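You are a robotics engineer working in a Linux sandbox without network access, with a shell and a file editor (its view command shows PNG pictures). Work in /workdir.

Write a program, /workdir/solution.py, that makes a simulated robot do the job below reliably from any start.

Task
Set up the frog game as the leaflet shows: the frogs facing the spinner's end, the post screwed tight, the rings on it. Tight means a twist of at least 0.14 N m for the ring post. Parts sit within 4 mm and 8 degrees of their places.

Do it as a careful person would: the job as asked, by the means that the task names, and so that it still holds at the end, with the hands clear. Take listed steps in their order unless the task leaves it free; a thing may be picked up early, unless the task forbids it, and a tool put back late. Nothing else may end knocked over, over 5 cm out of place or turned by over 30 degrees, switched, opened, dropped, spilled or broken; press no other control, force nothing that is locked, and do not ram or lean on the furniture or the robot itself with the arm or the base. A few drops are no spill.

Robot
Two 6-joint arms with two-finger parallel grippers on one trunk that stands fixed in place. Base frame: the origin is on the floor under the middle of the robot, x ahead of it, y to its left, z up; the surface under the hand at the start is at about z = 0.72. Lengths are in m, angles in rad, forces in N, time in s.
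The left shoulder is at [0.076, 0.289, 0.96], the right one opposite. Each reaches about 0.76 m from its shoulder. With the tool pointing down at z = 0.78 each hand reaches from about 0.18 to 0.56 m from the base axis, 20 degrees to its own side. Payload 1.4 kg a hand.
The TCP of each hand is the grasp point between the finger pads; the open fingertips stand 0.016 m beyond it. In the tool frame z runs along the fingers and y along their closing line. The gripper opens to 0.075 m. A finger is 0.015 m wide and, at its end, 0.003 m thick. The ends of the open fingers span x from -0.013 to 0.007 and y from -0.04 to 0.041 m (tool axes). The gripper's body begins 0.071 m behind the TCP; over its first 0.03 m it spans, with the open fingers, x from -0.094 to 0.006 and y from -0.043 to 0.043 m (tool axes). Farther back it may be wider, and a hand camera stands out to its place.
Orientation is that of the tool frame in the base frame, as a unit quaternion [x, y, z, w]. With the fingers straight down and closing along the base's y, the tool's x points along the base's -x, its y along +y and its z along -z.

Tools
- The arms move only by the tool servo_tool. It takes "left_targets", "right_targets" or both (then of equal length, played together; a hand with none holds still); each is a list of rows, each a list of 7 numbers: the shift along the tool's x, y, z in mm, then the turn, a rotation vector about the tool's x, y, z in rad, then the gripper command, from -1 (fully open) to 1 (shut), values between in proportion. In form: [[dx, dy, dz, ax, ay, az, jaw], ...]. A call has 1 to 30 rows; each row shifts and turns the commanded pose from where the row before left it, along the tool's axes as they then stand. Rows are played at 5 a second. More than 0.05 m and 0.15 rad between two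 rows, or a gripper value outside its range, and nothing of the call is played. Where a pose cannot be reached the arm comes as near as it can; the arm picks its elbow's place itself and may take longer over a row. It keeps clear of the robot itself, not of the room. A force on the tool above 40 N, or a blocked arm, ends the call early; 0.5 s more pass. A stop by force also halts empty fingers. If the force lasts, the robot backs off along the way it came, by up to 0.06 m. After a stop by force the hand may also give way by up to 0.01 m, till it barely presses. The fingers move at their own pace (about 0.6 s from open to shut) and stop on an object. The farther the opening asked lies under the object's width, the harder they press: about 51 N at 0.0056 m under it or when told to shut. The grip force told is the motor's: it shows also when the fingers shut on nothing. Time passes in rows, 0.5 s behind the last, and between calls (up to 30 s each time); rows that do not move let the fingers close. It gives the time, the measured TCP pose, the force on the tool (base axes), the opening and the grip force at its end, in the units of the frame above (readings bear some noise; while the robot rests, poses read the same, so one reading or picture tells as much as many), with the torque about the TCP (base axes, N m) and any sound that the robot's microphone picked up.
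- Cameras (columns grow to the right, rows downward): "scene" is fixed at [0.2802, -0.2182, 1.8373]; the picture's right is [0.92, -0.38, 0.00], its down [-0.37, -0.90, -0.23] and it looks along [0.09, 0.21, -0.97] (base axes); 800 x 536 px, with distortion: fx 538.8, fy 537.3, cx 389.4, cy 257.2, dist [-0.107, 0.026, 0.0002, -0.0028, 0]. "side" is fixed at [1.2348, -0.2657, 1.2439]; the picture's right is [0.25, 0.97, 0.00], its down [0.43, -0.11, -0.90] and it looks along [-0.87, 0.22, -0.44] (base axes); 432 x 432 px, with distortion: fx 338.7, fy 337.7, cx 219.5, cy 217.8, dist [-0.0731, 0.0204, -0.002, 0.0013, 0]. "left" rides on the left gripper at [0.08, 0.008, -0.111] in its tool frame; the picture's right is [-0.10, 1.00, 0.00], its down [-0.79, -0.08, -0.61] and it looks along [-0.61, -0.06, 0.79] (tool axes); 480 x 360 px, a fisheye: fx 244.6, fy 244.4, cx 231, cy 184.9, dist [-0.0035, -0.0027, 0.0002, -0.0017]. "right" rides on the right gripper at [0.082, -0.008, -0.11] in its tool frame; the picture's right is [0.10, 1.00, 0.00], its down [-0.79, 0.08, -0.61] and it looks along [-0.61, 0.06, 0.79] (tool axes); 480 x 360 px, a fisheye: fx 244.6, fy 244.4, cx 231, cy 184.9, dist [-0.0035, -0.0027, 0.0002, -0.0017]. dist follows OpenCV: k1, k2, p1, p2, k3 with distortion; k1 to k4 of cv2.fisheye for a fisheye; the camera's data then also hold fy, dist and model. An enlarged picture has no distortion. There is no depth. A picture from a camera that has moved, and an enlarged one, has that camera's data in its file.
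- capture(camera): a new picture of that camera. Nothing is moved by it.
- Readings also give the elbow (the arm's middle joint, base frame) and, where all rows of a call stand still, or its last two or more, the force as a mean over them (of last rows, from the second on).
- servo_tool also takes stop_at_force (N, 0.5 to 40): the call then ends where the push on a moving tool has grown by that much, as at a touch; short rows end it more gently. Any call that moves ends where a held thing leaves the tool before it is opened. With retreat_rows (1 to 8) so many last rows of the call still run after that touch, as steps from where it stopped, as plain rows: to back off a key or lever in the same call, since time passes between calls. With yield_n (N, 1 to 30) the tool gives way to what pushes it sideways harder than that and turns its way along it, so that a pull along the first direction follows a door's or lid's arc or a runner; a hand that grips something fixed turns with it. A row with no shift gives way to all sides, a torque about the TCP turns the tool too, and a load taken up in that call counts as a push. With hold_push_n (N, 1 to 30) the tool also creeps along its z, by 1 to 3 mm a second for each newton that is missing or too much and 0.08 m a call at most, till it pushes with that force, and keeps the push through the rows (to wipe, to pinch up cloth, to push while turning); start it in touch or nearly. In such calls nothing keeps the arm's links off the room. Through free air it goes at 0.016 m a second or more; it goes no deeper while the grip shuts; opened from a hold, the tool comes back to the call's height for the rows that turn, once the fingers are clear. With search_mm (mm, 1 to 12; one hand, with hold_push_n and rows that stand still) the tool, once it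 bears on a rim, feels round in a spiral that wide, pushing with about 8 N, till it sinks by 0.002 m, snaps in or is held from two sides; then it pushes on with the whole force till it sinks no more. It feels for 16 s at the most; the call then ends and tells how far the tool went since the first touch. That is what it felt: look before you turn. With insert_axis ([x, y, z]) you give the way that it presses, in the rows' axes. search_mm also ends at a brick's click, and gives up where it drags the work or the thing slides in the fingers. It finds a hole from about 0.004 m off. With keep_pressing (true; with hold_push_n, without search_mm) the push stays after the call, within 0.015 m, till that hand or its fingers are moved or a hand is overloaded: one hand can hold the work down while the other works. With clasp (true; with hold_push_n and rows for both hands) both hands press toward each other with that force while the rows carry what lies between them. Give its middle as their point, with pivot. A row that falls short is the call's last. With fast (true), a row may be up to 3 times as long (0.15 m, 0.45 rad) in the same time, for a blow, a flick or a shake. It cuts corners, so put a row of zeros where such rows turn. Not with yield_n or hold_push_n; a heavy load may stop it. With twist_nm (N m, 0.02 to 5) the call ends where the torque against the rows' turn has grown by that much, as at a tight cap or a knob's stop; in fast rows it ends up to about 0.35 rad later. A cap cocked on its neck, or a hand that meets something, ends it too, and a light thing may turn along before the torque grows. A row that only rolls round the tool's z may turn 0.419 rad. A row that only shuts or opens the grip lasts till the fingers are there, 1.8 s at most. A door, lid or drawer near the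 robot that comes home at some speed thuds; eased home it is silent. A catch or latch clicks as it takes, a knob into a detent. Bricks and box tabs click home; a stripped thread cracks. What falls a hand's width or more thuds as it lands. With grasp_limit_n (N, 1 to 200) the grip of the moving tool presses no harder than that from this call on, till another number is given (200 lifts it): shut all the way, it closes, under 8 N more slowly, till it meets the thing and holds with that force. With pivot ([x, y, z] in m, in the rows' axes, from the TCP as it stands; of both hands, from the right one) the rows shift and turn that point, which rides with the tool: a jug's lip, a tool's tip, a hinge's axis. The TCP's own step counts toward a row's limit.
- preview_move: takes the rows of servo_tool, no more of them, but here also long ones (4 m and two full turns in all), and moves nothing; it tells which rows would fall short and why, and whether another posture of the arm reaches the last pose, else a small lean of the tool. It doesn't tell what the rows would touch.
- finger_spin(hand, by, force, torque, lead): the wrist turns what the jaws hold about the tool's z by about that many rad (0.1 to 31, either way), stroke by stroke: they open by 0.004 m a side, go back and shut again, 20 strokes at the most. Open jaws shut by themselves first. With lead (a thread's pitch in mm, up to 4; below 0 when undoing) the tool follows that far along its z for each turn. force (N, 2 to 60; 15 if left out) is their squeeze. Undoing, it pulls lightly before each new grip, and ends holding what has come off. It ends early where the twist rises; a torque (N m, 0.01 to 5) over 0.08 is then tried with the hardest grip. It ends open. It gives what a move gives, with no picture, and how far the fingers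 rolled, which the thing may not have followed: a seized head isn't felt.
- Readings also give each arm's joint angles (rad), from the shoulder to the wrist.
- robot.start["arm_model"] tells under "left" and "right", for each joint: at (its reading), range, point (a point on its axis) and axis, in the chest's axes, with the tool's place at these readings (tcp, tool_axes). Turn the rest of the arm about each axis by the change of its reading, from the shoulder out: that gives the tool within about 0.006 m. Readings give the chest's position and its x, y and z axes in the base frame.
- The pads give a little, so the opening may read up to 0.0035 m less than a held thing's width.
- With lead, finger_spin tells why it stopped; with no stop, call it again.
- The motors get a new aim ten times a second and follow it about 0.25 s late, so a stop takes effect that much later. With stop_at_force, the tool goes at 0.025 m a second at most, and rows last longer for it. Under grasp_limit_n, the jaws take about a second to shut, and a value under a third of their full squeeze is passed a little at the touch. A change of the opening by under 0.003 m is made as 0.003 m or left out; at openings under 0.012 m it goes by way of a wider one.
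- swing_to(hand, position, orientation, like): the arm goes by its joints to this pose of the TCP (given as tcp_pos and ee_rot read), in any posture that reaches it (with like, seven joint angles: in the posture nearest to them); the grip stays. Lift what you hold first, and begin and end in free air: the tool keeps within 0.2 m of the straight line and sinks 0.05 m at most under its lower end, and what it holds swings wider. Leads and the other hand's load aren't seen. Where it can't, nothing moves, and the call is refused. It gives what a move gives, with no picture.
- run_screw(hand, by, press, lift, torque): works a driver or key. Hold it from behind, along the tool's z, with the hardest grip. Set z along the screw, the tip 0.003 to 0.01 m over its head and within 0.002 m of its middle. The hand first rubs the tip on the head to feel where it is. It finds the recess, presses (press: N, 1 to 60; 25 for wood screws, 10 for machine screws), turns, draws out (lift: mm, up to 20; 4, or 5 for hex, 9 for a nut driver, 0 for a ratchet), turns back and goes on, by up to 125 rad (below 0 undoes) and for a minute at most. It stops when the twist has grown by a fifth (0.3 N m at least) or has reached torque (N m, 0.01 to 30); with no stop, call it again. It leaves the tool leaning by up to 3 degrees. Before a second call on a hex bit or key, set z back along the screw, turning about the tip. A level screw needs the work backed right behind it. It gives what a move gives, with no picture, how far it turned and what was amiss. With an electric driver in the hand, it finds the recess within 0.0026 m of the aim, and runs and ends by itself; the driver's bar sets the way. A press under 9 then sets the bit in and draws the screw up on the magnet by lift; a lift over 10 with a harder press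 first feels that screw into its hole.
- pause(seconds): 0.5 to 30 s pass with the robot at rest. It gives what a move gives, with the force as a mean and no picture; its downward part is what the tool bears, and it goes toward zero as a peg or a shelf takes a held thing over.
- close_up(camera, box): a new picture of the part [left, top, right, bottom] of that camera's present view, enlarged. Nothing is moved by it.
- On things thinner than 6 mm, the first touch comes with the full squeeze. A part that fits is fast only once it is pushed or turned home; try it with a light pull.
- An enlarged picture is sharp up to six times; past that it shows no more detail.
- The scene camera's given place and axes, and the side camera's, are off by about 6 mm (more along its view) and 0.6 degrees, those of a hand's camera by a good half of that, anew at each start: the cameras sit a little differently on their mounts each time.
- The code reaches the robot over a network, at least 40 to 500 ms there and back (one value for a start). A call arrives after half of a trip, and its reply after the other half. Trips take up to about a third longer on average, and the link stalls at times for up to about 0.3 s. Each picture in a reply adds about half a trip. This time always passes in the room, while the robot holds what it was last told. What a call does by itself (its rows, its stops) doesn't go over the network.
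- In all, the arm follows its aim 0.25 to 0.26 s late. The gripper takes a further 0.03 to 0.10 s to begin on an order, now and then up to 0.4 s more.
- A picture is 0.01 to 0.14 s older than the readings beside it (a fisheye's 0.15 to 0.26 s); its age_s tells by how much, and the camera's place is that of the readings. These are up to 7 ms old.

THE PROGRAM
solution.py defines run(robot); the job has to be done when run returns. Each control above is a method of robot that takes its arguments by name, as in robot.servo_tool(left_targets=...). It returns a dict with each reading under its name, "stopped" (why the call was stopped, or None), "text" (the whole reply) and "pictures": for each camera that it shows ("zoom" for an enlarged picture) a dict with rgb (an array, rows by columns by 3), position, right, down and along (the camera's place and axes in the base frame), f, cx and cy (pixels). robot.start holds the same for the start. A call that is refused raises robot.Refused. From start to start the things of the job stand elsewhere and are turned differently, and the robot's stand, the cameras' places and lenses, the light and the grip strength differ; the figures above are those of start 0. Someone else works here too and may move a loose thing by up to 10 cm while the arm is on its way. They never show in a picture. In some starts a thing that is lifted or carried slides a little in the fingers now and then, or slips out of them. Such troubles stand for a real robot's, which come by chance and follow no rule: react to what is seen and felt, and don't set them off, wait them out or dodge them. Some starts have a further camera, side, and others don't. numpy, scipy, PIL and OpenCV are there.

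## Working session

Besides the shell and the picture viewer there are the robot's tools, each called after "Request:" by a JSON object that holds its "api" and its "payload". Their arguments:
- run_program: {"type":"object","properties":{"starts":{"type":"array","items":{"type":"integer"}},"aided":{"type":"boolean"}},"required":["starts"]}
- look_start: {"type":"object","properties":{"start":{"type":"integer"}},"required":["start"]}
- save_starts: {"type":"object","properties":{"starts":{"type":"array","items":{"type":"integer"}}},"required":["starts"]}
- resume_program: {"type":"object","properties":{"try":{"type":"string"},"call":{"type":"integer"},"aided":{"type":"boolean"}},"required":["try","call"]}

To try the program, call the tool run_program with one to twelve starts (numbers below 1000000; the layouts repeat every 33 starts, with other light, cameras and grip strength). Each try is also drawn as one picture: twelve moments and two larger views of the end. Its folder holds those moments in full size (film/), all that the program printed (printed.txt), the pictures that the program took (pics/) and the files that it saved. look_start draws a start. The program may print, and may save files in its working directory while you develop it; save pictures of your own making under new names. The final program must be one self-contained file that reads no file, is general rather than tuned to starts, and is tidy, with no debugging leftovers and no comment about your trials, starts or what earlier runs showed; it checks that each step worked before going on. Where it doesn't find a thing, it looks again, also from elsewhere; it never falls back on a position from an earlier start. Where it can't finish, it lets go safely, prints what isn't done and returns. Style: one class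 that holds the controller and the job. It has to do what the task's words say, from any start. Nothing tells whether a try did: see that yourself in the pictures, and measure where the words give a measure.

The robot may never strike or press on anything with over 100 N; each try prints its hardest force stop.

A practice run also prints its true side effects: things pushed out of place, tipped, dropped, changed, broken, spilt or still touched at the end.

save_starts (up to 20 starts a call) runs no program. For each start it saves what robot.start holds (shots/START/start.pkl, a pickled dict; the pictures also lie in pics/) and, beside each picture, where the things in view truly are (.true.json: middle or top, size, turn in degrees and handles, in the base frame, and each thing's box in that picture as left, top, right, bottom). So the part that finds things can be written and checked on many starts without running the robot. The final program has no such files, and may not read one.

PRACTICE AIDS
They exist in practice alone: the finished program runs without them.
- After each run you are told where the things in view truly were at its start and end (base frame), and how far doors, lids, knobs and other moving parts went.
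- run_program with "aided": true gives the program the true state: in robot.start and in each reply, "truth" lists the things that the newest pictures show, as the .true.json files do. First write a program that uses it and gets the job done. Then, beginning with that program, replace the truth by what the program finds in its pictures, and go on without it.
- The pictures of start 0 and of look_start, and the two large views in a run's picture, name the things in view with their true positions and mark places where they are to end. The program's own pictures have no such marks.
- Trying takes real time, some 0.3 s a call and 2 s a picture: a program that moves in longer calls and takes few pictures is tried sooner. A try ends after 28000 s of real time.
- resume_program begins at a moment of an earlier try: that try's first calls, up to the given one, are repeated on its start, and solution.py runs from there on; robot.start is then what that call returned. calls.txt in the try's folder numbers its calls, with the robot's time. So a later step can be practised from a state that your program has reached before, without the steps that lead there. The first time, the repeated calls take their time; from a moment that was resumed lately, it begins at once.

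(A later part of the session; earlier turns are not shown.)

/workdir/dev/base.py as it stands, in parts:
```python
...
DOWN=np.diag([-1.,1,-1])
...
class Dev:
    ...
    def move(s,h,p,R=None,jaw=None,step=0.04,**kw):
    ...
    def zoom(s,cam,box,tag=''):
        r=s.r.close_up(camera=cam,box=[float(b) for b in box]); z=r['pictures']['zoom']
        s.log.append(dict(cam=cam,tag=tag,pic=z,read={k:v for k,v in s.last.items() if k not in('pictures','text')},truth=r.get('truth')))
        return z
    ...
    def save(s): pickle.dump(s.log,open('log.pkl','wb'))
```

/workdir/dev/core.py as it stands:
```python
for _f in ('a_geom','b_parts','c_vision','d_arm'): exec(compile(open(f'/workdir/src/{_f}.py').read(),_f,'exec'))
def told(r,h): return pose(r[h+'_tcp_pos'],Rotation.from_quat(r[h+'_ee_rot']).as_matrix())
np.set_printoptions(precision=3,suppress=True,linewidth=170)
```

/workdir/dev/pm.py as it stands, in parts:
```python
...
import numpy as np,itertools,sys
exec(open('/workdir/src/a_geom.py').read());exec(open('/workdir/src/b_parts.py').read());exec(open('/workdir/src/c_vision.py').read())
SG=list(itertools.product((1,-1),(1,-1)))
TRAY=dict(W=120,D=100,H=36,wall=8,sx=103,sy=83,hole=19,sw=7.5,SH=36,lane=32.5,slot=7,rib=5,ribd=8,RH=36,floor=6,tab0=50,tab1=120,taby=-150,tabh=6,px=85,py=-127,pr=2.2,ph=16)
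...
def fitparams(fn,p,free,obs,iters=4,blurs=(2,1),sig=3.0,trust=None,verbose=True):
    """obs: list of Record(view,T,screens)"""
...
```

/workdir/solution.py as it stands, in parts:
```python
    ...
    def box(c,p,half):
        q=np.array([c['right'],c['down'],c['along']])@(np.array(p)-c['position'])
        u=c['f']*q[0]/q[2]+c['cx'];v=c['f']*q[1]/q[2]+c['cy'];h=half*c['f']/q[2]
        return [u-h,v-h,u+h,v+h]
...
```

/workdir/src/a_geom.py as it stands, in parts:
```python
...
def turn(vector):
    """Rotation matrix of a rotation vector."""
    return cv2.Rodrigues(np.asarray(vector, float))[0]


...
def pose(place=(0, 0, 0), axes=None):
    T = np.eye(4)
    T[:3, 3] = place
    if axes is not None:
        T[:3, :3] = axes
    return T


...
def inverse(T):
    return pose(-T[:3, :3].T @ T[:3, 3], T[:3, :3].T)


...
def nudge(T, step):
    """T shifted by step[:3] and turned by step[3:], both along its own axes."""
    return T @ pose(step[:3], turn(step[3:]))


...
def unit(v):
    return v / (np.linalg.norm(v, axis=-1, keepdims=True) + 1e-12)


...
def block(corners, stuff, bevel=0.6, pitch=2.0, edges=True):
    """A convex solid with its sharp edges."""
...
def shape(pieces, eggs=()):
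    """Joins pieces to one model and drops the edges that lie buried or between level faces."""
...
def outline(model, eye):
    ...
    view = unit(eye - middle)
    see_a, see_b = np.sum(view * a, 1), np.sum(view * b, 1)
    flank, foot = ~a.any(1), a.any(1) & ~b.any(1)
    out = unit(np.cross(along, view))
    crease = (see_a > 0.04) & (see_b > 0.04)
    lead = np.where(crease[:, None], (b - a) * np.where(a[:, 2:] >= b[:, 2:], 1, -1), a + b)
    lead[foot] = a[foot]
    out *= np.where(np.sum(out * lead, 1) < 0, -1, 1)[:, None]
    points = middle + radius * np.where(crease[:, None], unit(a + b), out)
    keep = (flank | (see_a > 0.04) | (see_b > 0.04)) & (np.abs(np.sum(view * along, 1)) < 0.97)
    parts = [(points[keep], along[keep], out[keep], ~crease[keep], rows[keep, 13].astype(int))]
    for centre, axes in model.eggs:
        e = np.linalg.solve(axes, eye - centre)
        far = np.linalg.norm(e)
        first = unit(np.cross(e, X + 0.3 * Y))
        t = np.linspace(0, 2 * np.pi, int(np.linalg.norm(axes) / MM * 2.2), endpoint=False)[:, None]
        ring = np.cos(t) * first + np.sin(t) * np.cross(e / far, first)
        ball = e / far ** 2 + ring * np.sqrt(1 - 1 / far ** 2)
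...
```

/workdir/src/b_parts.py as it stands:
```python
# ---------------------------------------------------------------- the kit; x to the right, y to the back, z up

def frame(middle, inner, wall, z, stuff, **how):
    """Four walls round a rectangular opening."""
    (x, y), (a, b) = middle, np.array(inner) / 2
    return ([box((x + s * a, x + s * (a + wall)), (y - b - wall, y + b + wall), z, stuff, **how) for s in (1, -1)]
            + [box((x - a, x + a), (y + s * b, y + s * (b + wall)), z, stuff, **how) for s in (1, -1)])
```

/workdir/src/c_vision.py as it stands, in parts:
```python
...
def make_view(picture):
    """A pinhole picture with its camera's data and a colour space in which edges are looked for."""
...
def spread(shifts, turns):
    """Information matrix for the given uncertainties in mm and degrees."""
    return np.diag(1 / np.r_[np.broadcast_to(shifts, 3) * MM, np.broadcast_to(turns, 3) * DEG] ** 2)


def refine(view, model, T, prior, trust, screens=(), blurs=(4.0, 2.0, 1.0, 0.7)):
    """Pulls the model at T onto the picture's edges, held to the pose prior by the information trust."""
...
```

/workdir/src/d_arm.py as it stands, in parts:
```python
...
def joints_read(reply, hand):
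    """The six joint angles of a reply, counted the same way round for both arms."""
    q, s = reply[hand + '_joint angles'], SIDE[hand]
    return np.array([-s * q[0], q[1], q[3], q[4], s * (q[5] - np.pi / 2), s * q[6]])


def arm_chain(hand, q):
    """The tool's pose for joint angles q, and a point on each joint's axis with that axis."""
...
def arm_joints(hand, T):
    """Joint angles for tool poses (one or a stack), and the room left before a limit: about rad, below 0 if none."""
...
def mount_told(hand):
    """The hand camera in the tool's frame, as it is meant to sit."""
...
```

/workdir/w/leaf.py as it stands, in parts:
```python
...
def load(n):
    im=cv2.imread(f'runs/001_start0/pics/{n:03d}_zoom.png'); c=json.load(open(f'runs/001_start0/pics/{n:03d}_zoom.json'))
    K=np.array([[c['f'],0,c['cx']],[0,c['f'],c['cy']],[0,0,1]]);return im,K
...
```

View /workdir/w/deck.png

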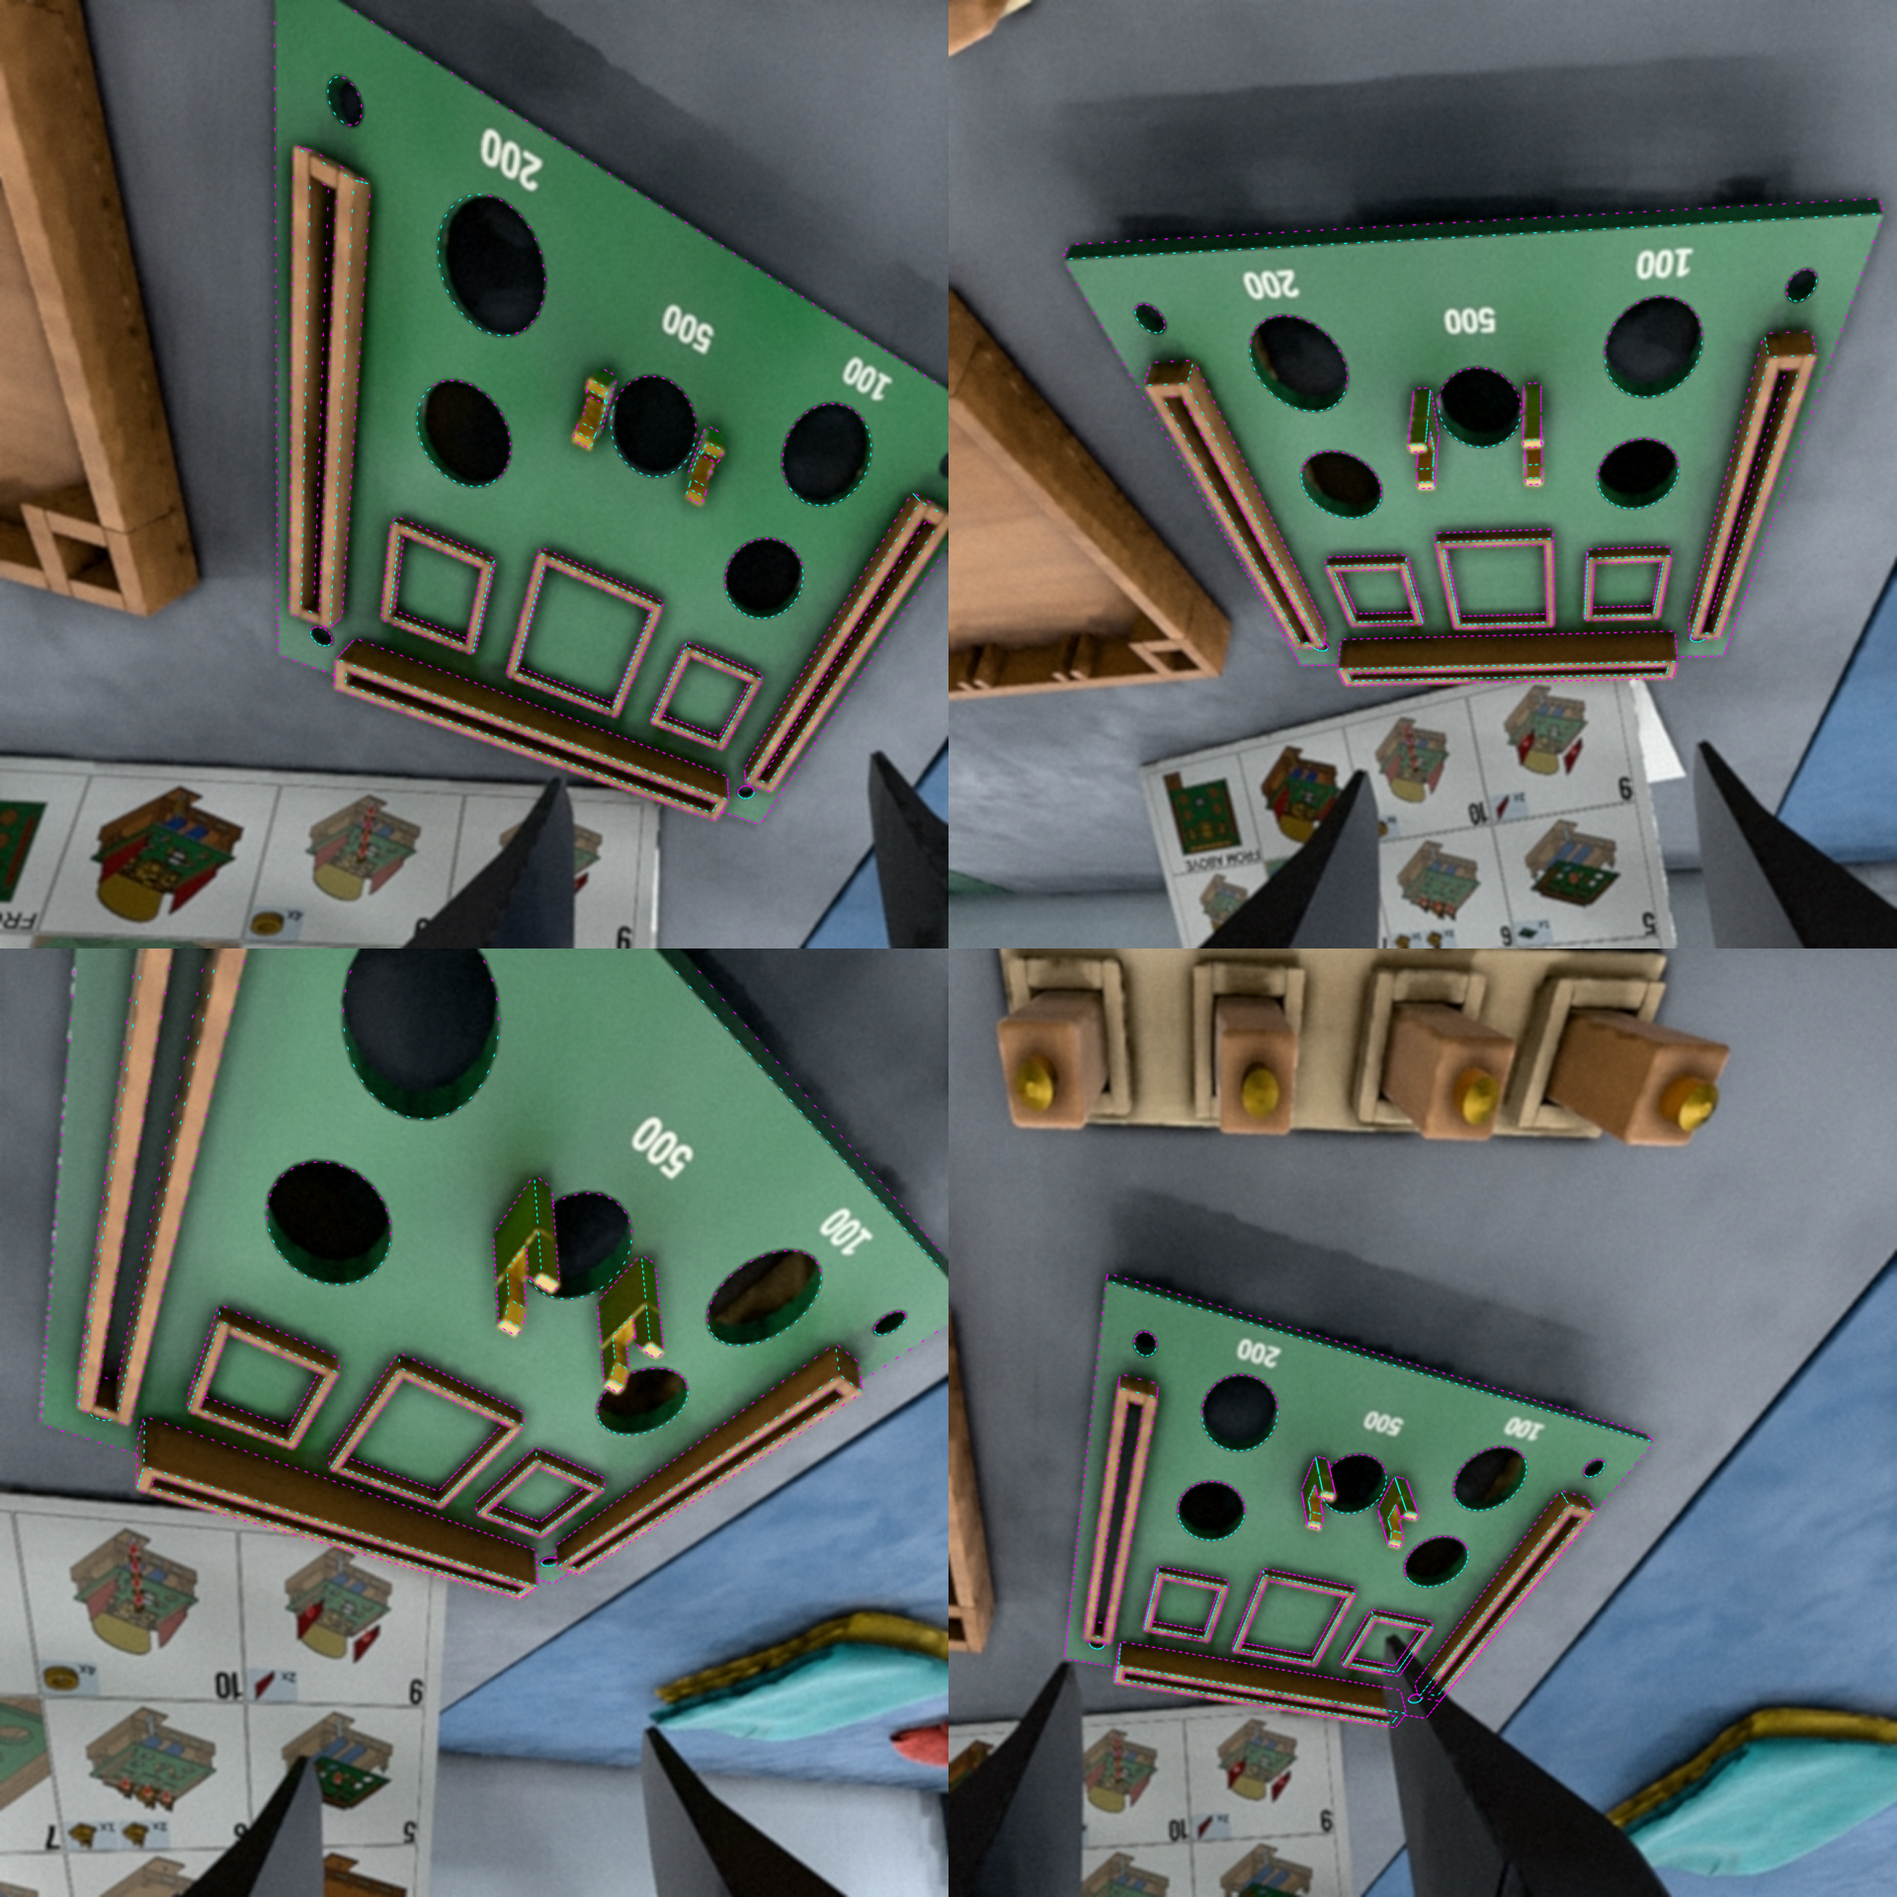

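```bash
cd /workdir; export OMP_NUM_THREADS=1 OPENBLAS_NUM_THREADS=1; python3 - <<'E'
import cv2,numpy as np
a=cv2.imread('runs/004_start0/pics/019_zoom.png')[230:430,200:420];b=cv2.imread('runs/004_start0/pics/098_zoom.png')[260:460,80:300];c=cv2.imread('runs/004_start0/pics/030_zoom.png')[0:200,250:470]
cv2.imwrite('w/m1.png',cv2.resize(np.hstack([a,b,c]),None,fx=3,fy=3,interpolation=cv2.INTER_CUBIC))
E
cat > w/fit4.py <<'E'
import sys;sys.path[:0]=['dev','w']
import pm
from pm import *;from mont import mont
import pickle,time
cal=pickle.load(open('w/cal.pkl','rb'));logs={s:pickle.load(open(f'runs/006_start{s}/log.pkl','rb')) for s in(0,6,10)}
which='tray';g=float(sys.argv[1])
def mv(pic):
    v=make_view(pic)
    if g!=1:
        lin=cv2.GaussianBlur((v.rgb.astype(np.float32)/255)**g,(0,0),0.7)**(1/g);v.lab=cv2.cvtColor(lin,cv2.COLOR_RGB2LAB)
    return v
for bev in map(float,sys.argv[2:]):
    pm.block.__defaults__=(bev,2.0,True)
    obs=[Record(view=mv(logs[c['s']][c['i']]['pic']),T=c['T'],screens=()) for c in cal if c['tag']==which and c['sup']>0.8][::6]
    print(bev);p=fitparams(tray,TRAY,[k for k in TRAY if k not in('W','floor')],obs,iters=5)
E
python3 w/fit4.py 1 0.0 0.3 & python3 w/fit4.py 1 1.0 1.5 > w/o.txt; wait; cat w/o.txt
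```

```text
0.0
[0.9, 0.89, 0.92, 0.91, 0.84, 0.88, 0.9, 0.89, 0.92, 0.86, 0.9, 0.85, 0.93, 0.91, 0.91, 0.88]
D=99.91(0.05), H=35.15(0.12), wall=7.93(0.04), sx=103.00(0.04), sy=82.96(0.05), hole=18.55(0.06), sw=7.64(0.04), SH=35.26(0.13), lane=32.02(0.03), slot=6.83(0.09), rib=5.08(0.07), ribd=7.77(0.06), RH=35.12(0.15), tab0=49.87(0.09), tab1=120.04(0.10), taby=-149.95(0.10), tabh=7.04(0.21), px=85.06(0.16), py=-127.70(0.10), pr=2.69(0.06), ph=17.09(0.34)
0.3
[0.9, 0.89, 0.93, 0.91, 0.83, 0.88, 0.91, 0.89, 0.92, 0.86, 0.9, 0.85, 0.93, 0.91, 0.91, 0.88]
D=99.93(0.05), H=35.27(0.12), wall=8.06(0.04), sx=102.94(0.04), sy=82.93(0.05), hole=18.41(0.06), sw=7.78(0.04), SH=35.39(0.13), lane=32.01(0.03), slot=6.70(0.09), rib=5.21(0.07), ribd=7.77(0.06), RH=35.26(0.15), tab0=49.79(0.09), tab1=120.03(0.10), taby=-149.90(0.10), tabh=7.22(0.21), px=85.00(0.16), py=-127.64(0.10), pr=2.67(0.06), ph=17.19(0.34)
1.0
[0.9, 0.89, 0.92, 0.91, 0.83, 0.88, 0.91, 0.88, 0.92, 0.85, 0.9, 0.85, 0.92, 0.91, 0.91, 0.89]
D=99.99(0.05), H=35.56(0.12), wall=8.37(0.04), sx=102.81(0.04), sy=82.84(0.05), hole=18.07(0.06), sw=8.10(0.04), SH=35.68(0.13), lane=31.98(0.03), slot=6.39(0.09), rib=5.51(0.07), ribd=7.76(0.06), RH=35.57(0.15), tab0=49.57(0.09), tab1=120.02(0.10), taby=-149.80(0.09), tabh=7.62(0.21), px=84.90(0.16), py=-127.48(0.10), pr=2.64(0.06), ph=17.40(0.34)
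1.5
[0.92, 0.9, 0.94, 0.91, 0.84, 0.86, 0.92, 0.88, 0.92, 0.82, 0.89, 0.81, 0.93, 0.92, 0.91, 0.89]
D=100.03(0.05), H=35.82(0.13), wall=8.60(0.04), sx=102.71(0.04), sy=82.76(0.06), hole=17.77(0.07), sw=8.38(0.04), SH=35.93(0.13), lane=31.97(0.04), slot=6.14(0.11), rib=5.78(0.08), ribd=7.67(0.07), RH=35.77(0.16), tab0=49.47(0.10), tab1=120.03(0.10), taby=-149.74(0.10), tabh=7.83(0.23), px=84.82(0.16), py=-127.46(0.10), pr=2.68(0.06), ph=17.54(0.35)
```

View /workdir/w/m1.png

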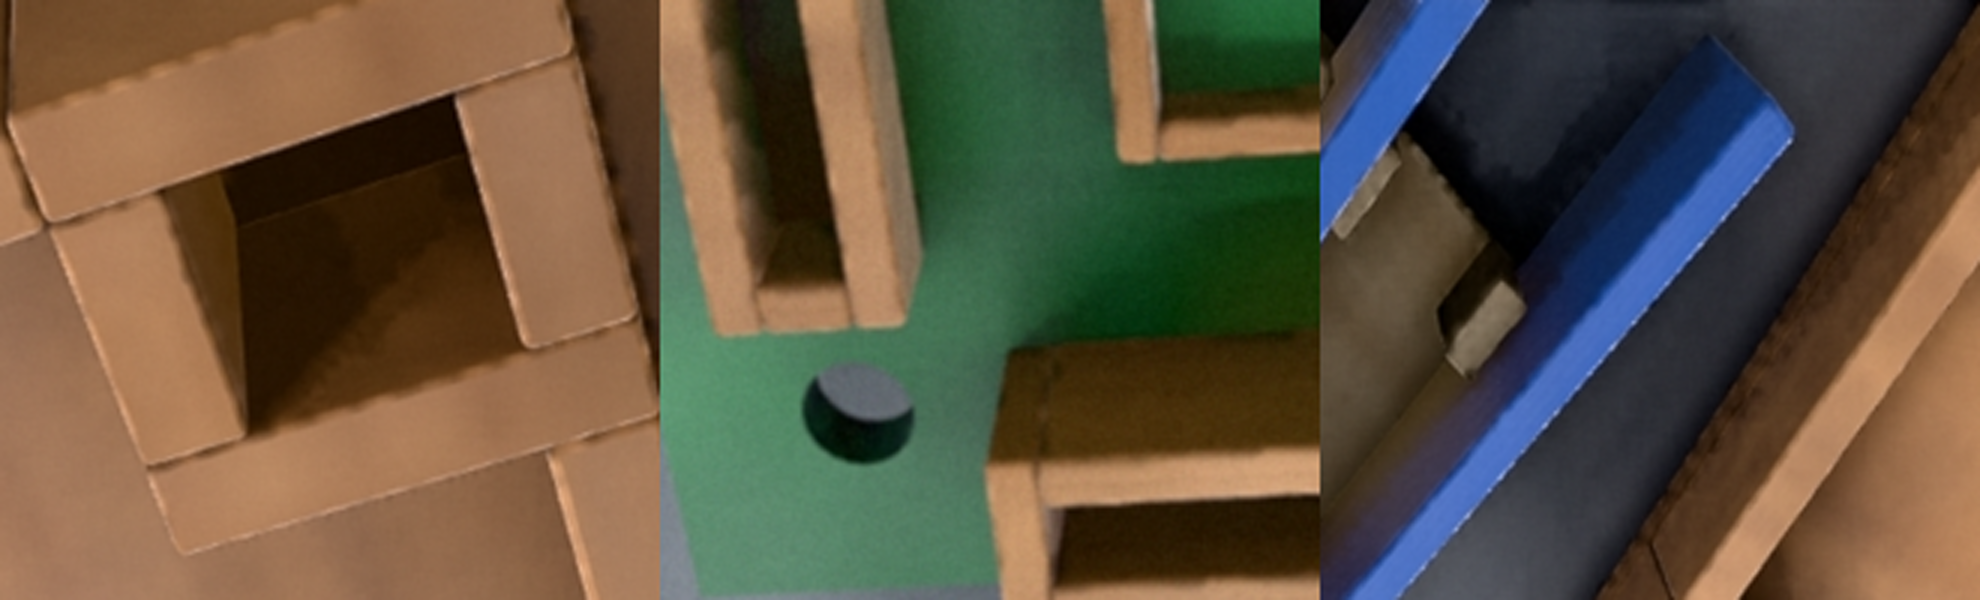

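```bash
cd /workdir; export OMP_NUM_THREADS=1 OPENBLAS_NUM_THREADS=1; python3 - <<'E'
s=open('src/a_geom.py').read()
s=s.replace("""    points = middle + radius * np.where(crease[:, None], unit(a + b), out)
""","""    shade = unit(a * (1 - a[:, 2:]) + b * (1 - b[:, 2:]))
    points = middle + radius * np.where(crease[:, None], shade, out)
""")
open('src/a_geom.py','w').write(s)
E
sed -i "s/^which='tray';g=float(sys.argv\[1\])/which=sys.argv[1];g=1/; s/c\['sup'\]>0.8\]\[::6\]/c['sup']>(0.8 if which=='tray' else 0.55)][::6 if which=='tray' else 3]/; s/p=fitparams(tray,TRAY,\[k for k in TRAY/fn,P=(tray,TRAY) if which=='tray' else (deck,{**DECK,'rh':12,'bh':20,'kn':15,'hr0':15,'Lw':45,'Ld':51,'Sw':31,'Sd':35,'rl':131,'bl':171});p=fitparams(fn,P,[k for k in P/" w/fit4.py
python3 w/fit4.py tray 0.6 0.9 & python3 w/fit4.py deck 0.6 0.9 > w/o.txt; wait; cat w/o.txt
```

```text
0.6
[0.9, 0.89, 0.93, 0.91, 0.83, 0.87, 0.9, 0.89, 0.92, 0.85, 0.9, 0.85, 0.92, 0.9, 0.91, 0.88]
D=99.88(0.05), H=36.16(0.12), wall=7.87(0.04), sx=103.01(0.04), sy=82.95(0.05), hole=18.67(0.06), sw=7.60(0.04), SH=36.26(0.12), lane=32.02(0.03), slot=6.71(0.09), rib=5.20(0.07), ribd=7.89(0.06), RH=36.14(0.15), tab0=49.90(0.09), tab1=120.03(0.10), taby=-149.97(0.10), tabh=8.05(0.21), px=85.03(0.16), py=-127.67(0.10), pr=2.67(0.07), ph=17.58(0.34)
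0.9
[0.9, 0.9, 0.93, 0.9, 0.83, 0.87, 0.9, 0.88, 0.92, 0.85, 0.9, 0.85, 0.92, 0.9, 0.91, 0.88]
D=99.87(0.05), H=36.66(0.12), wall=7.85(0.04), sx=103.02(0.04), sy=82.95(0.05), hole=18.73(0.06), sw=7.58(0.04), SH=36.76(0.12), lane=32.03(0.03), slot=6.66(0.09), rib=5.25(0.07), ribd=7.95(0.05), RH=36.65(0.15), tab0=49.91(0.09), tab1=120.03(0.10), taby=-149.98(0.10), tabh=8.55(0.21), px=85.01(0.16), py=-127.66(0.10), pr=2.66(0.07), ph=17.83(0.34)
0.6
[0.9, 0.75, 0.79, 0.64, 0.89, 0.82, 0.7, 0.79, 0.75, 0.85, 0.85, 0.76, 0.69]
D=99.82(0.06), T=7.41(0.16), cx=102.86(0.08), cy=82.74(0.09), cr=4.23(0.06), hx=59.96(0.05), hy1=-17.86(0.08), hy2=-65.74(0.08), hy0=-47.77(0.07), hr=15.87(0.03), hr0=14.88(0.08), Ly=36.27(0.07), Lw=45.27(0.10), Ld=51.16(0.12), fw=3.06(0.04), fh=5.90(0.07), Sx=59.97(0.04), Sy=40.23(0.06), Sw=31.17(0.08), Sd=35.16(0.10), rx=102.90(0.04), ry=0.23(0.10), rl=130.70(0.19), rs=6.65(0.05), rw=4.22(0.03), rh=11.88(0.07), by=85.14(0.08), bl=170.92(0.17), bh=19.63(0.09), bs=6.56(0.07), kx=19.41(0.05), kt=5.94(0.09), kw=8.71(0.06), kh=27.81(0.15), ks=3.79(0.08), kn=15.26(0.23), kc=2.30(0.15)
0.9
[0.9, 0.75, 0.79, 0.64, 0.89, 0.82, 0.7, 0.79, 0.75, 0.86, 0.85, 0.76, 0.69]
D=99.82(0.06), T=7.41(0.16), cx=102.86(0.08), cy=82.74(0.09), cr=4.23(0.06), hx=59.96(0.05), hy1=-17.86(0.08), hy2=-65.74(0.08), hy0=-47.77(0.07), hr=15.87(0.03), hr0=14.88(0.08), Ly=36.27(0.07), Lw=45.30(0.10), Ld=51.18(0.12), fw=3.04(0.04), fh=6.15(0.07), Sx=59.97(0.04), Sy=40.23(0.06), Sw=31.20(0.08), Sd=35.18(0.10), rx=102.90(0.04), ry=0.23(0.10), rl=130.76(0.19), rs=6.67(0.05), rw=4.21(0.03), rh=12.12(0.07), by=85.14(0.08), bl=171.00(0.17), bh=19.87(0.09), bs=6.57(0.07), kx=19.41(0.05), kt=5.94(0.09), kw=8.71(0.06), kh=27.81(0.15), ks=3.79(0.08), kn=15.25(0.23), kc=2.30(0.15)
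```

```bash
cd /workdir; export OMP_NUM_THREADS=1 OPENBLAS_NUM_THREADS=1; cat >> src/b_parts.py <<'E'
CORNERS = [(-103, 83), (103, 83), (103, -83), (-103, -83)]
STUD = np.array([85, -127.8, 8])


def tray_shape():
    pieces = [box((-120, 120), (-100, 100), (0, 8), 'wood', pitch=4),
              box((50, 120), (-150, -100), (0, 8), 'wood', pitch=3),
              rod(STUD, STUD + 10 * Z, 2.6, 'steel', pitch=1), rim(STUD + 9.6 * Z, 2.6, 'steel')]
    for corner in CORNERS:
        pieces += frame(corner, (18.8, 18.8), 7.6, (8, 36), 'wood', pitch=3)
    for s in (1, -1):
        pieces += [box((s * 120, s * 112), (-66, 66), (8, 36), 'wood', pitch=4),
                   box((-86, 86), (s * 100, s * 92), (8, 36), 'wood', pitch=4)]
        pieces += [box((x, x + 5), (s * 92, s * 84), (8, 36), 'wood', pitch=2.5) for x in (-40.4, -28.6, 23.6, 35.4)]
    return shape(pieces)


def deck_shape():
    """The deck, with its top at z = 0."""
    pieces = [box((-120, 120), (-100, 100), (-8, 0), 'green', bevel=0, pitch=4), rim((0, -48, 0), -14.9, 'green')]
    pieces += [rim((x, y, 0), -4.25, 'green') for x, y in CORNERS]
    pieces += frame((0, 36), (45.2, 51.2), 3, (0, 6), 'wood', pitch=4)
    pieces += frame((0, 85), (170.8, 6.8), 4, (0, 20), 'wood', pitch=5)
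    for s in (1, -1):
        pieces += [rim((s * 60, y, 0), -15.9, 'green', pitch=3) for y in (-18, -66)]
        pieces += frame((s * 60, 40), (31.2, 35.2), 3, (0, 6), 'wood', pitch=4)
        pieces += frame((s * 103, 0), (6.8, 130.8), 4, (0, 12), 'wood', pitch=5)
        xs = (s * 16.5, s * 22.5)
        pieces.append(box(xs, (-56.7, -39.3), (0, 15.4), 'brass', bevel=0.3, pitch=3))
        prong = ((3.8, 15.4), (8.7, 15.4), (8.7, 28), (6.1, 28), (3.8, 24))
        pieces += [block([(x, -48 + t * y, z) for x in xs for y, z in prong], 'brass', bevel=0.3, pitch=3)
                   for t in (1, -1)]
    return shape(pieces)


E
cat > w/fit5.py <<'E'
import sys;sys.path[:0]=['dev','w']
from core import *
import pickle
cal=pickle.load(open('w/cal.pkl','rb'));logs={s:pickle.load(open(f'runs/006_start{s}/log.pkl','rb')) for s in(0,6,10)}
M={'tray':tray_shape(),'deck':deck_shape()}
for c in cal:
    e=logs[c['s']][c['i']];v=make_view(e['pic']);r=refine(v,M[c['tag']],c['T'],c['T'],spread(30,10),blurs=(3,2,1,.8,.7))
    c.update(T=r.T,sup=r.support,info=r.info,told=v.told,read=e['read'])
pickle.dump(cal,open('w/cal2.pkl','wb'))
E
python3 w/fit5.py
cat > w/fit6.py <<'E'
import sys;sys.path[:0]=['dev','w']
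from core import *
import pickle
from scipy.optimize import least_squares
cal=pickle.load(open('w/cal2.pkl','rb'))
def grav(h,q):
    T,P,A=arm_chain(h,q)
    ms=[(1.4,(P[1]+P[2])/2,2),(1.0,(P[2]+P[3])/2,3),(0.45,P[3]*0.5+P[4]*0.5,4),(0.4,P[4],5),(0.7,P[4]+0.06*T[:3,2],6)]
    return np.array([sum(np.cross(c-P[j],[0,0,-9.81*m])@A[j] for m,c,k in ms if j<k) for j in range(6)])
mode=sys.argv[1]
for s in(0,6,10):
  for h in HANDS:
    cs=[c for c in cal if c['s']==s and c['h']==h and c['sup']>(0.74 if c['tag']=='tray' else 0.6)]
    M=mount_told(h)
    for c in cs:c['q']=arm_joints(h,c['told']@inverse(M))[0];c['g']=grav(h,c['q']);c['qr']=joints_read(c['read'],h)
    def res(x,show=0):
        out=[]
        for c in cs:
            q=c['q'];dq=x[:6].copy()
            if 'g' in mode:dq+=x[18:24]*c['g']
            if 's' in mode:dq+=x[24:30]*(q-[0,0.6,1.3,1,0,0])
            if 'b' in mode:dq+=x[30:36]*np.tanh(c['g']/0.05)
            C=nudge(arm_chain(h,q+dq)[0]@M,x[6:12])
            O=pose(c['T0'][:3,3]+[*x[12:14],0],c['T0'][:3,:3]) if c['tag']=='tray' else pose(c['T0'][:3,3]+[*x[14:16],0],turn(Z*x[16])@c['T0'][:3,:3])
            Cs=O@inverse(c['T']);g=gap(C@inverse(M),Cs@inverse(M));out.append(np.r_[g[:3]/MM,g[3:]/DEG*4])
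        out=np.array(out)
        if show:return out
        return np.r_[out.ravel(),x[:6]/0.1,x[6:9]/0.004,x[9:12]/0.006,x[12:16]/0.02,x[16:18]/0.01,x[18:24]/0.05,x[24:30]/0.05,x[30:36]/0.03]
    r=least_squares(res,np.zeros(36),x_scale=0.01,loss='soft_l1');x=r.x;o=res(x,1)
    print(s,h,len(cs),'rms',np.sqrt((o**2).mean(0))*[1,1,1,.25,.25,.25],'\n   dq',x[:6]/DEG,'mount',x[6:9]*1000,x[9:12]/DEG,'tray',cs[0]['T0'][:2,3]+x[12:14],x[14:16]*1000)
    for k,a in(('g',18),('s',24),('b',30)):
        if k in mode:print('  ',k,x[a:a+6]/DEG)
    if len(sys.argv)>2 and s==int(sys.argv[2]):print(np.c_[[c['q'] for c in cs],o*[1,1,1,.25,.25,.25]].round(2))
E
python3 w/fit6.py n; python3 w/fit6.py g
```

```text
0 left 24 rms [1.022 0.802 0.928 0.218 0.301 0.142] 
   dq [ 0.132  0.15   0.601  2.738 -0.563  4.231] mount [-2.07   1.839 -7.074] [0.127 0.016 0.034] tray [ 0.44  -0.006] [-13.999  -4.285]
0 right 26 rms [1.256 1.078 0.867 0.128 0.147 0.162] 
   dq [-0.268  0.124  1.008  3.428  0.058  6.563] mount [-1.071  3.244  1.335] [-0.073  0.215  0.154] tray [ 0.438 -0.005] [0. 0.]
6 left 26 rms [0.97  0.837 1.26  0.286 0.22  0.116] 
   dq [-0.628 -0.028  0.655  1.491  2.041 -1.962] mount [-1.469 -0.922 -1.97 ] [-0.601 -0.404 -0.192] tray [0.497 0.002] [-9.379  3.227]
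6 right 25 rms [0.707 0.958 0.761 0.141 0.111 0.165] 
   dq [-0.432 -0.045  0.681  0.502 -0.012 -5.841] mount [-3.     0.191 -7.426] [-0.097 -0.148 -0.036] tray [0.503 0.002] [0. 0.]
10 left 26 rms [0.99  0.727 1.502 0.296 0.205 0.12 ] 
   dq [-0.098  0.309  0.031  0.987  0.563  0.629] mount [ 0.509  0.932 -1.747] [-0.123  0.02   0.002] tray [0.502 0.05 ] [-4.215  1.764]
10 right 25 rms [0.744 1.022 0.992 0.124 0.111 0.156] 
   dq [ 0.002 -0.107  0.891 -1.444 -0.848  4.83 ] mount [ 2.184 -0.503 -3.97 ] [ 0.037  0.044 -0.021] tray [0.51  0.046] [0. 0.]
0 left 24 rms [0.83  0.689 0.829 0.241 0.273 0.14 ] 
   dq [ 0.244 -0.733 -0.139  2.845 -0.615  4.097] mount [-2.072  0.75  -6.06 ] [-0.059  0.049  0.06 ] tray [ 0.439 -0.005] [-15.461  -3.578]
   g [-0.     0.066  0.173  0.544  1.436  0.   ]
0 right 26 rms [1.299 0.938 0.676 0.123 0.114 0.153] 
   dq [-0.175 -0.829  1.936  3.638 -0.006  6.466] mount [-1.104  1.201  2.995] [-0.247  0.2    0.145] tray [ 0.436 -0.006] [-0. -0.]
   g [-0.     0.061 -0.181  0.828  1.159  0.   ]
6 left 26 rms [0.81  0.85  1.094 0.267 0.211 0.11 ] 
   dq [-0.497 -1.008 -1.565  1.522  1.999 -2.085] mount [-1.452 -1.56  -1.116] [-0.637 -0.423 -0.198] tray [0.497 0.003] [-9.973  3.989]
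   g [-0.     0.069  0.46   0.072  0.346  0.   ]
6 right 25 rms [0.658 0.891 0.637 0.134 0.102 0.16 ] 
   dq [-0.391 -0.878  0.983  0.462  0.014 -5.868] mount [-3.242 -1.179 -6.53 ] [-0.207 -0.197 -0.061] tray [0.502 0.002] [ 0. -0.]
   g [-0.     0.052 -0.034  0.533  0.491  0.   ]
10 left 26 rms [0.761 0.605 1.192 0.283 0.215 0.122] 
   dq [ 0.009 -1.027 -1.804  0.962  0.512  0.516] mount [ 0.482  0.138 -0.997] [-0.133  0.03   0.011] tray [0.502 0.052] [-5.224  2.332]
   g [ 0.     0.096  0.402  0.22  -0.043  0.   ]
10 right 25 rms [0.672 0.951 0.889 0.109 0.104 0.146] 
   dq [ 0.049 -1.058  1.865 -1.514 -0.782  4.792] mount [ 2.02  -2.228 -3.035] [-0.074 -0.046 -0.089] tray [0.508 0.046] [0. 0.]
   g [ 0.     0.055 -0.145  0.65   0.418  0.   ]
```

```bash
cd /workdir; cat > solution.py <<'E'
import sys; sys.path.insert(0,'/workdir/dev')
from base import Dev
from core import *
def run(robot):
    d=Dev(robot); h='right'
    d.move('left',[0.25,0.5,1.0],DOWN)
    R=turn(Z*0.2)@turn(-Y*0.55)@DOWN
    d.move(h,[0.5,-0.02,0.9],R); d.move(h,[0.52,-0.02,0.80],R)
    d.last=robot.pause(seconds=1)
    cmd=np.zeros(3)
    def step(v,rows=1,tail=[]):
        nonlocal cmd
        v=np.array(v,float);cmd=cmd+v
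        d.last=robot.servo_tool(right_targets=[[*map(float,R.T@v/rows),0,0,0,-1]]*rows+[[*map(float,R.T@np.array(t)),0,0,0,-1] for t in tail])
        d.zoom(h,[121,40,341,260],('step',cmd.copy()))
    step([0,0,0])
    for ax in (Y,X,Z):
        for s in (1,1,1,-1,-1,-1,-1,-1,1,1): step(ax*s*1.0)
    step([0,0,-10],3);step([0,0,10],3);step([0,0,-10],3);step([0,0,10],3)
    step([0,10,0],3);step([0,-10,0],3);step([0,-10,0],3);step([0,10,0],3)
    d.last=robot.pause(seconds=2);d.zoom(h,[121,40,341,260],('step',cmd.copy()))
    d.save()
    R=turn(Z*1.2)@turn(-Y*0.3)@DOWN
    d.move(h,[0.45,0.0,0.83],R,jaw=1);d.move(h,[0.45,0.0,0.755],R,jaw=1)
    for i in range(20):
        p0,R0=d.pose('right')
        d.last=robot.servo_tool(right_targets=[[*map(float,R.T@[-12,0,0]),0,0,0,1]])
        print(d.last['right_tcp_pos'],d.last['right_contact_force'],d.last['right_ee_rot'],d.last['stopped'])
        if np.linalg.norm(d.last['right_contact_force'])>18 or d.last['right_tcp_pos'][0]<0.335:break
    d.zoom('scene',[350,180,510,340],'tray')
    d.save()
E
```

```text
(no output)
```

Request:
{"api": "run_program", "payload": {"starts": [0], "aided": true}}

```text
start 0: the program ran to its end; ended at 81 s after 101 calls; force stops 0; side effects: rana is still touched; picture: runs/007_start0/film.png
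truly, at the start (base frame, m): green game deck middle [0.474, 0.294, 0.76], turned -96.0 degrees; blue lane divider middle [0.555, -0.171, 0.748], turned -13.0 degrees; red side board middle [0.538, -0.245, 0.763], turned -13.0 degrees; blue lane divider middle [0.546, -0.208, 0.748], turned -13.0 degrees; red side board middle [0.529, -0.282, 0.763], turned -13.0 degrees; yellow back board middle [0.521, -0.319, 0.783], turned -13.0 degrees; game leg middle [0.284, 0.327, 0.77], turned -82.0 degrees; game leg middle [0.291, 0.275, 0.77], turned -82.0 degrees; game leg middle [0.298, 0.224, 0.77], turned -82.0 degrees; game leg middle [0.305, 0.172, 0.77], turned -82.0 degrees; large brass frog middle [0.628, -0.41, 0.749], turned 162.0 degrees; small brass frog middle [0.416, -0.392, 0.742], turned 47.0 degrees; small brass frog middle [0.408, -0.178, 0.742], turned -52.0 degrees; paddle spinner middle [0.341, -0.357, 0.73], turned -96.0 degrees; brass throwing ring middle [0.332, -0.254, 0.724], turned -20.0 degrees; brass throwing ring middle [0.554, -0.459, 0.724], turned -103.0 degrees
truly, at the end (base frame, m): green game deck middle [0.474, 0.294, 0.76], turned -96.0 degrees; blue lane divider middle [0.555, -0.171, 0.748], turned -13.0 degrees; red side board middle [0.538, -0.245, 0.763], turned -13.0 degrees; blue lane divider middle [0.546, -0.208, 0.748], turned -13.0 degrees; red side board middle [0.529, -0.282, 0.763], turned -13.0 degrees; yellow back board middle [0.521, -0.319, 0.783], turned -13.0 degrees; game leg middle [0.284, 0.327, 0.77], turned -82.0 degrees; game leg middle [0.291, 0.275, 0.77], turned -82.0 degrees; game leg middle [0.298, 0.224, 0.77], turned -82.0 degrees; game leg middle [0.305, 0.172, 0.77], turned -82.0 degrees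; large brass frog middle [0.628, -0.41, 0.749], turned 162.0 degrees; small brass frog middle [0.416, -0.392, 0.742], turned 47.0 degrees; small brass frog middle [0.408, -0.178, 0.742], turned -52.0 degrees; paddle spinner middle [0.341, -0.357, 0.73], turned -96.0 degrees; brass throwing ring middle [0.332, -0.254, 0.724], turned -20.0 degrees; brass throwing ring middle [0.554, -0.459, 0.724], turned -103.0 degrees
[0.4444, 0.0012, 0.7547] [0.1, -0.5, 1.6] [-0.562, 0.813, 0.085, 0.132] None
[0.4334, 0.0016, 0.7547] [4.2, 1.5, 0.6] [-0.562, 0.812, 0.083, 0.132] None
[0.4208, 0.0018, 0.755] [5.0, 2.9, 0.0] [-0.561, 0.813, 0.083, 0.132] None
[0.4088, 0.0014, 0.755] [5.4, 3.2, -1.0] [-0.562, 0.813, 0.083, 0.131] None
[0.3956, 0.0012, 0.7546] [2.8, 2.6, 0.0] [-0.562, 0.813, 0.082, 0.129] None
[0.3842, 0.0013, 0.7547] [2.0, 1.6, 0.1] [-0.562, 0.813, 0.083, 0.13] None
[0.3714, 0.0011, 0.7545] [2.4, 1.4, 3.4] [-0.562, 0.813, 0.082, 0.128] None
[0.3606, 0.0019, 0.7547] [5.3, 3.5, -1.6] [-0.561, 0.813, 0.082, 0.131] None
[0.3593, 0.003, 0.7565] [5.1, 1.4, 0.5] [-0.56, 0.811, 0.078, 0.149] None
[0.3573, 0.0039, 0.7592] [7.9, 0.7, -0.2] [-0.558, 0.81, 0.07, 0.166] None
[0.3556, 0.0046, 0.7606] [10.3, 2.2, -4.2] [-0.556, 0.809, 0.062, 0.183] None
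[0.3485, 0.0066, 0.7632] [9.9, 1.1, -3.3] [-0.554, 0.808, 0.058, 0.192] None
[0.3413, 0.0085, 0.7656] [9.2, 1.4, 0.6] [-0.552, 0.807, 0.057, 0.202] None
[0.3342, 0.0103, 0.7675] [10.0, 0.3, 1.2] [-0.55, 0.806, 0.053, 0.211] None
```

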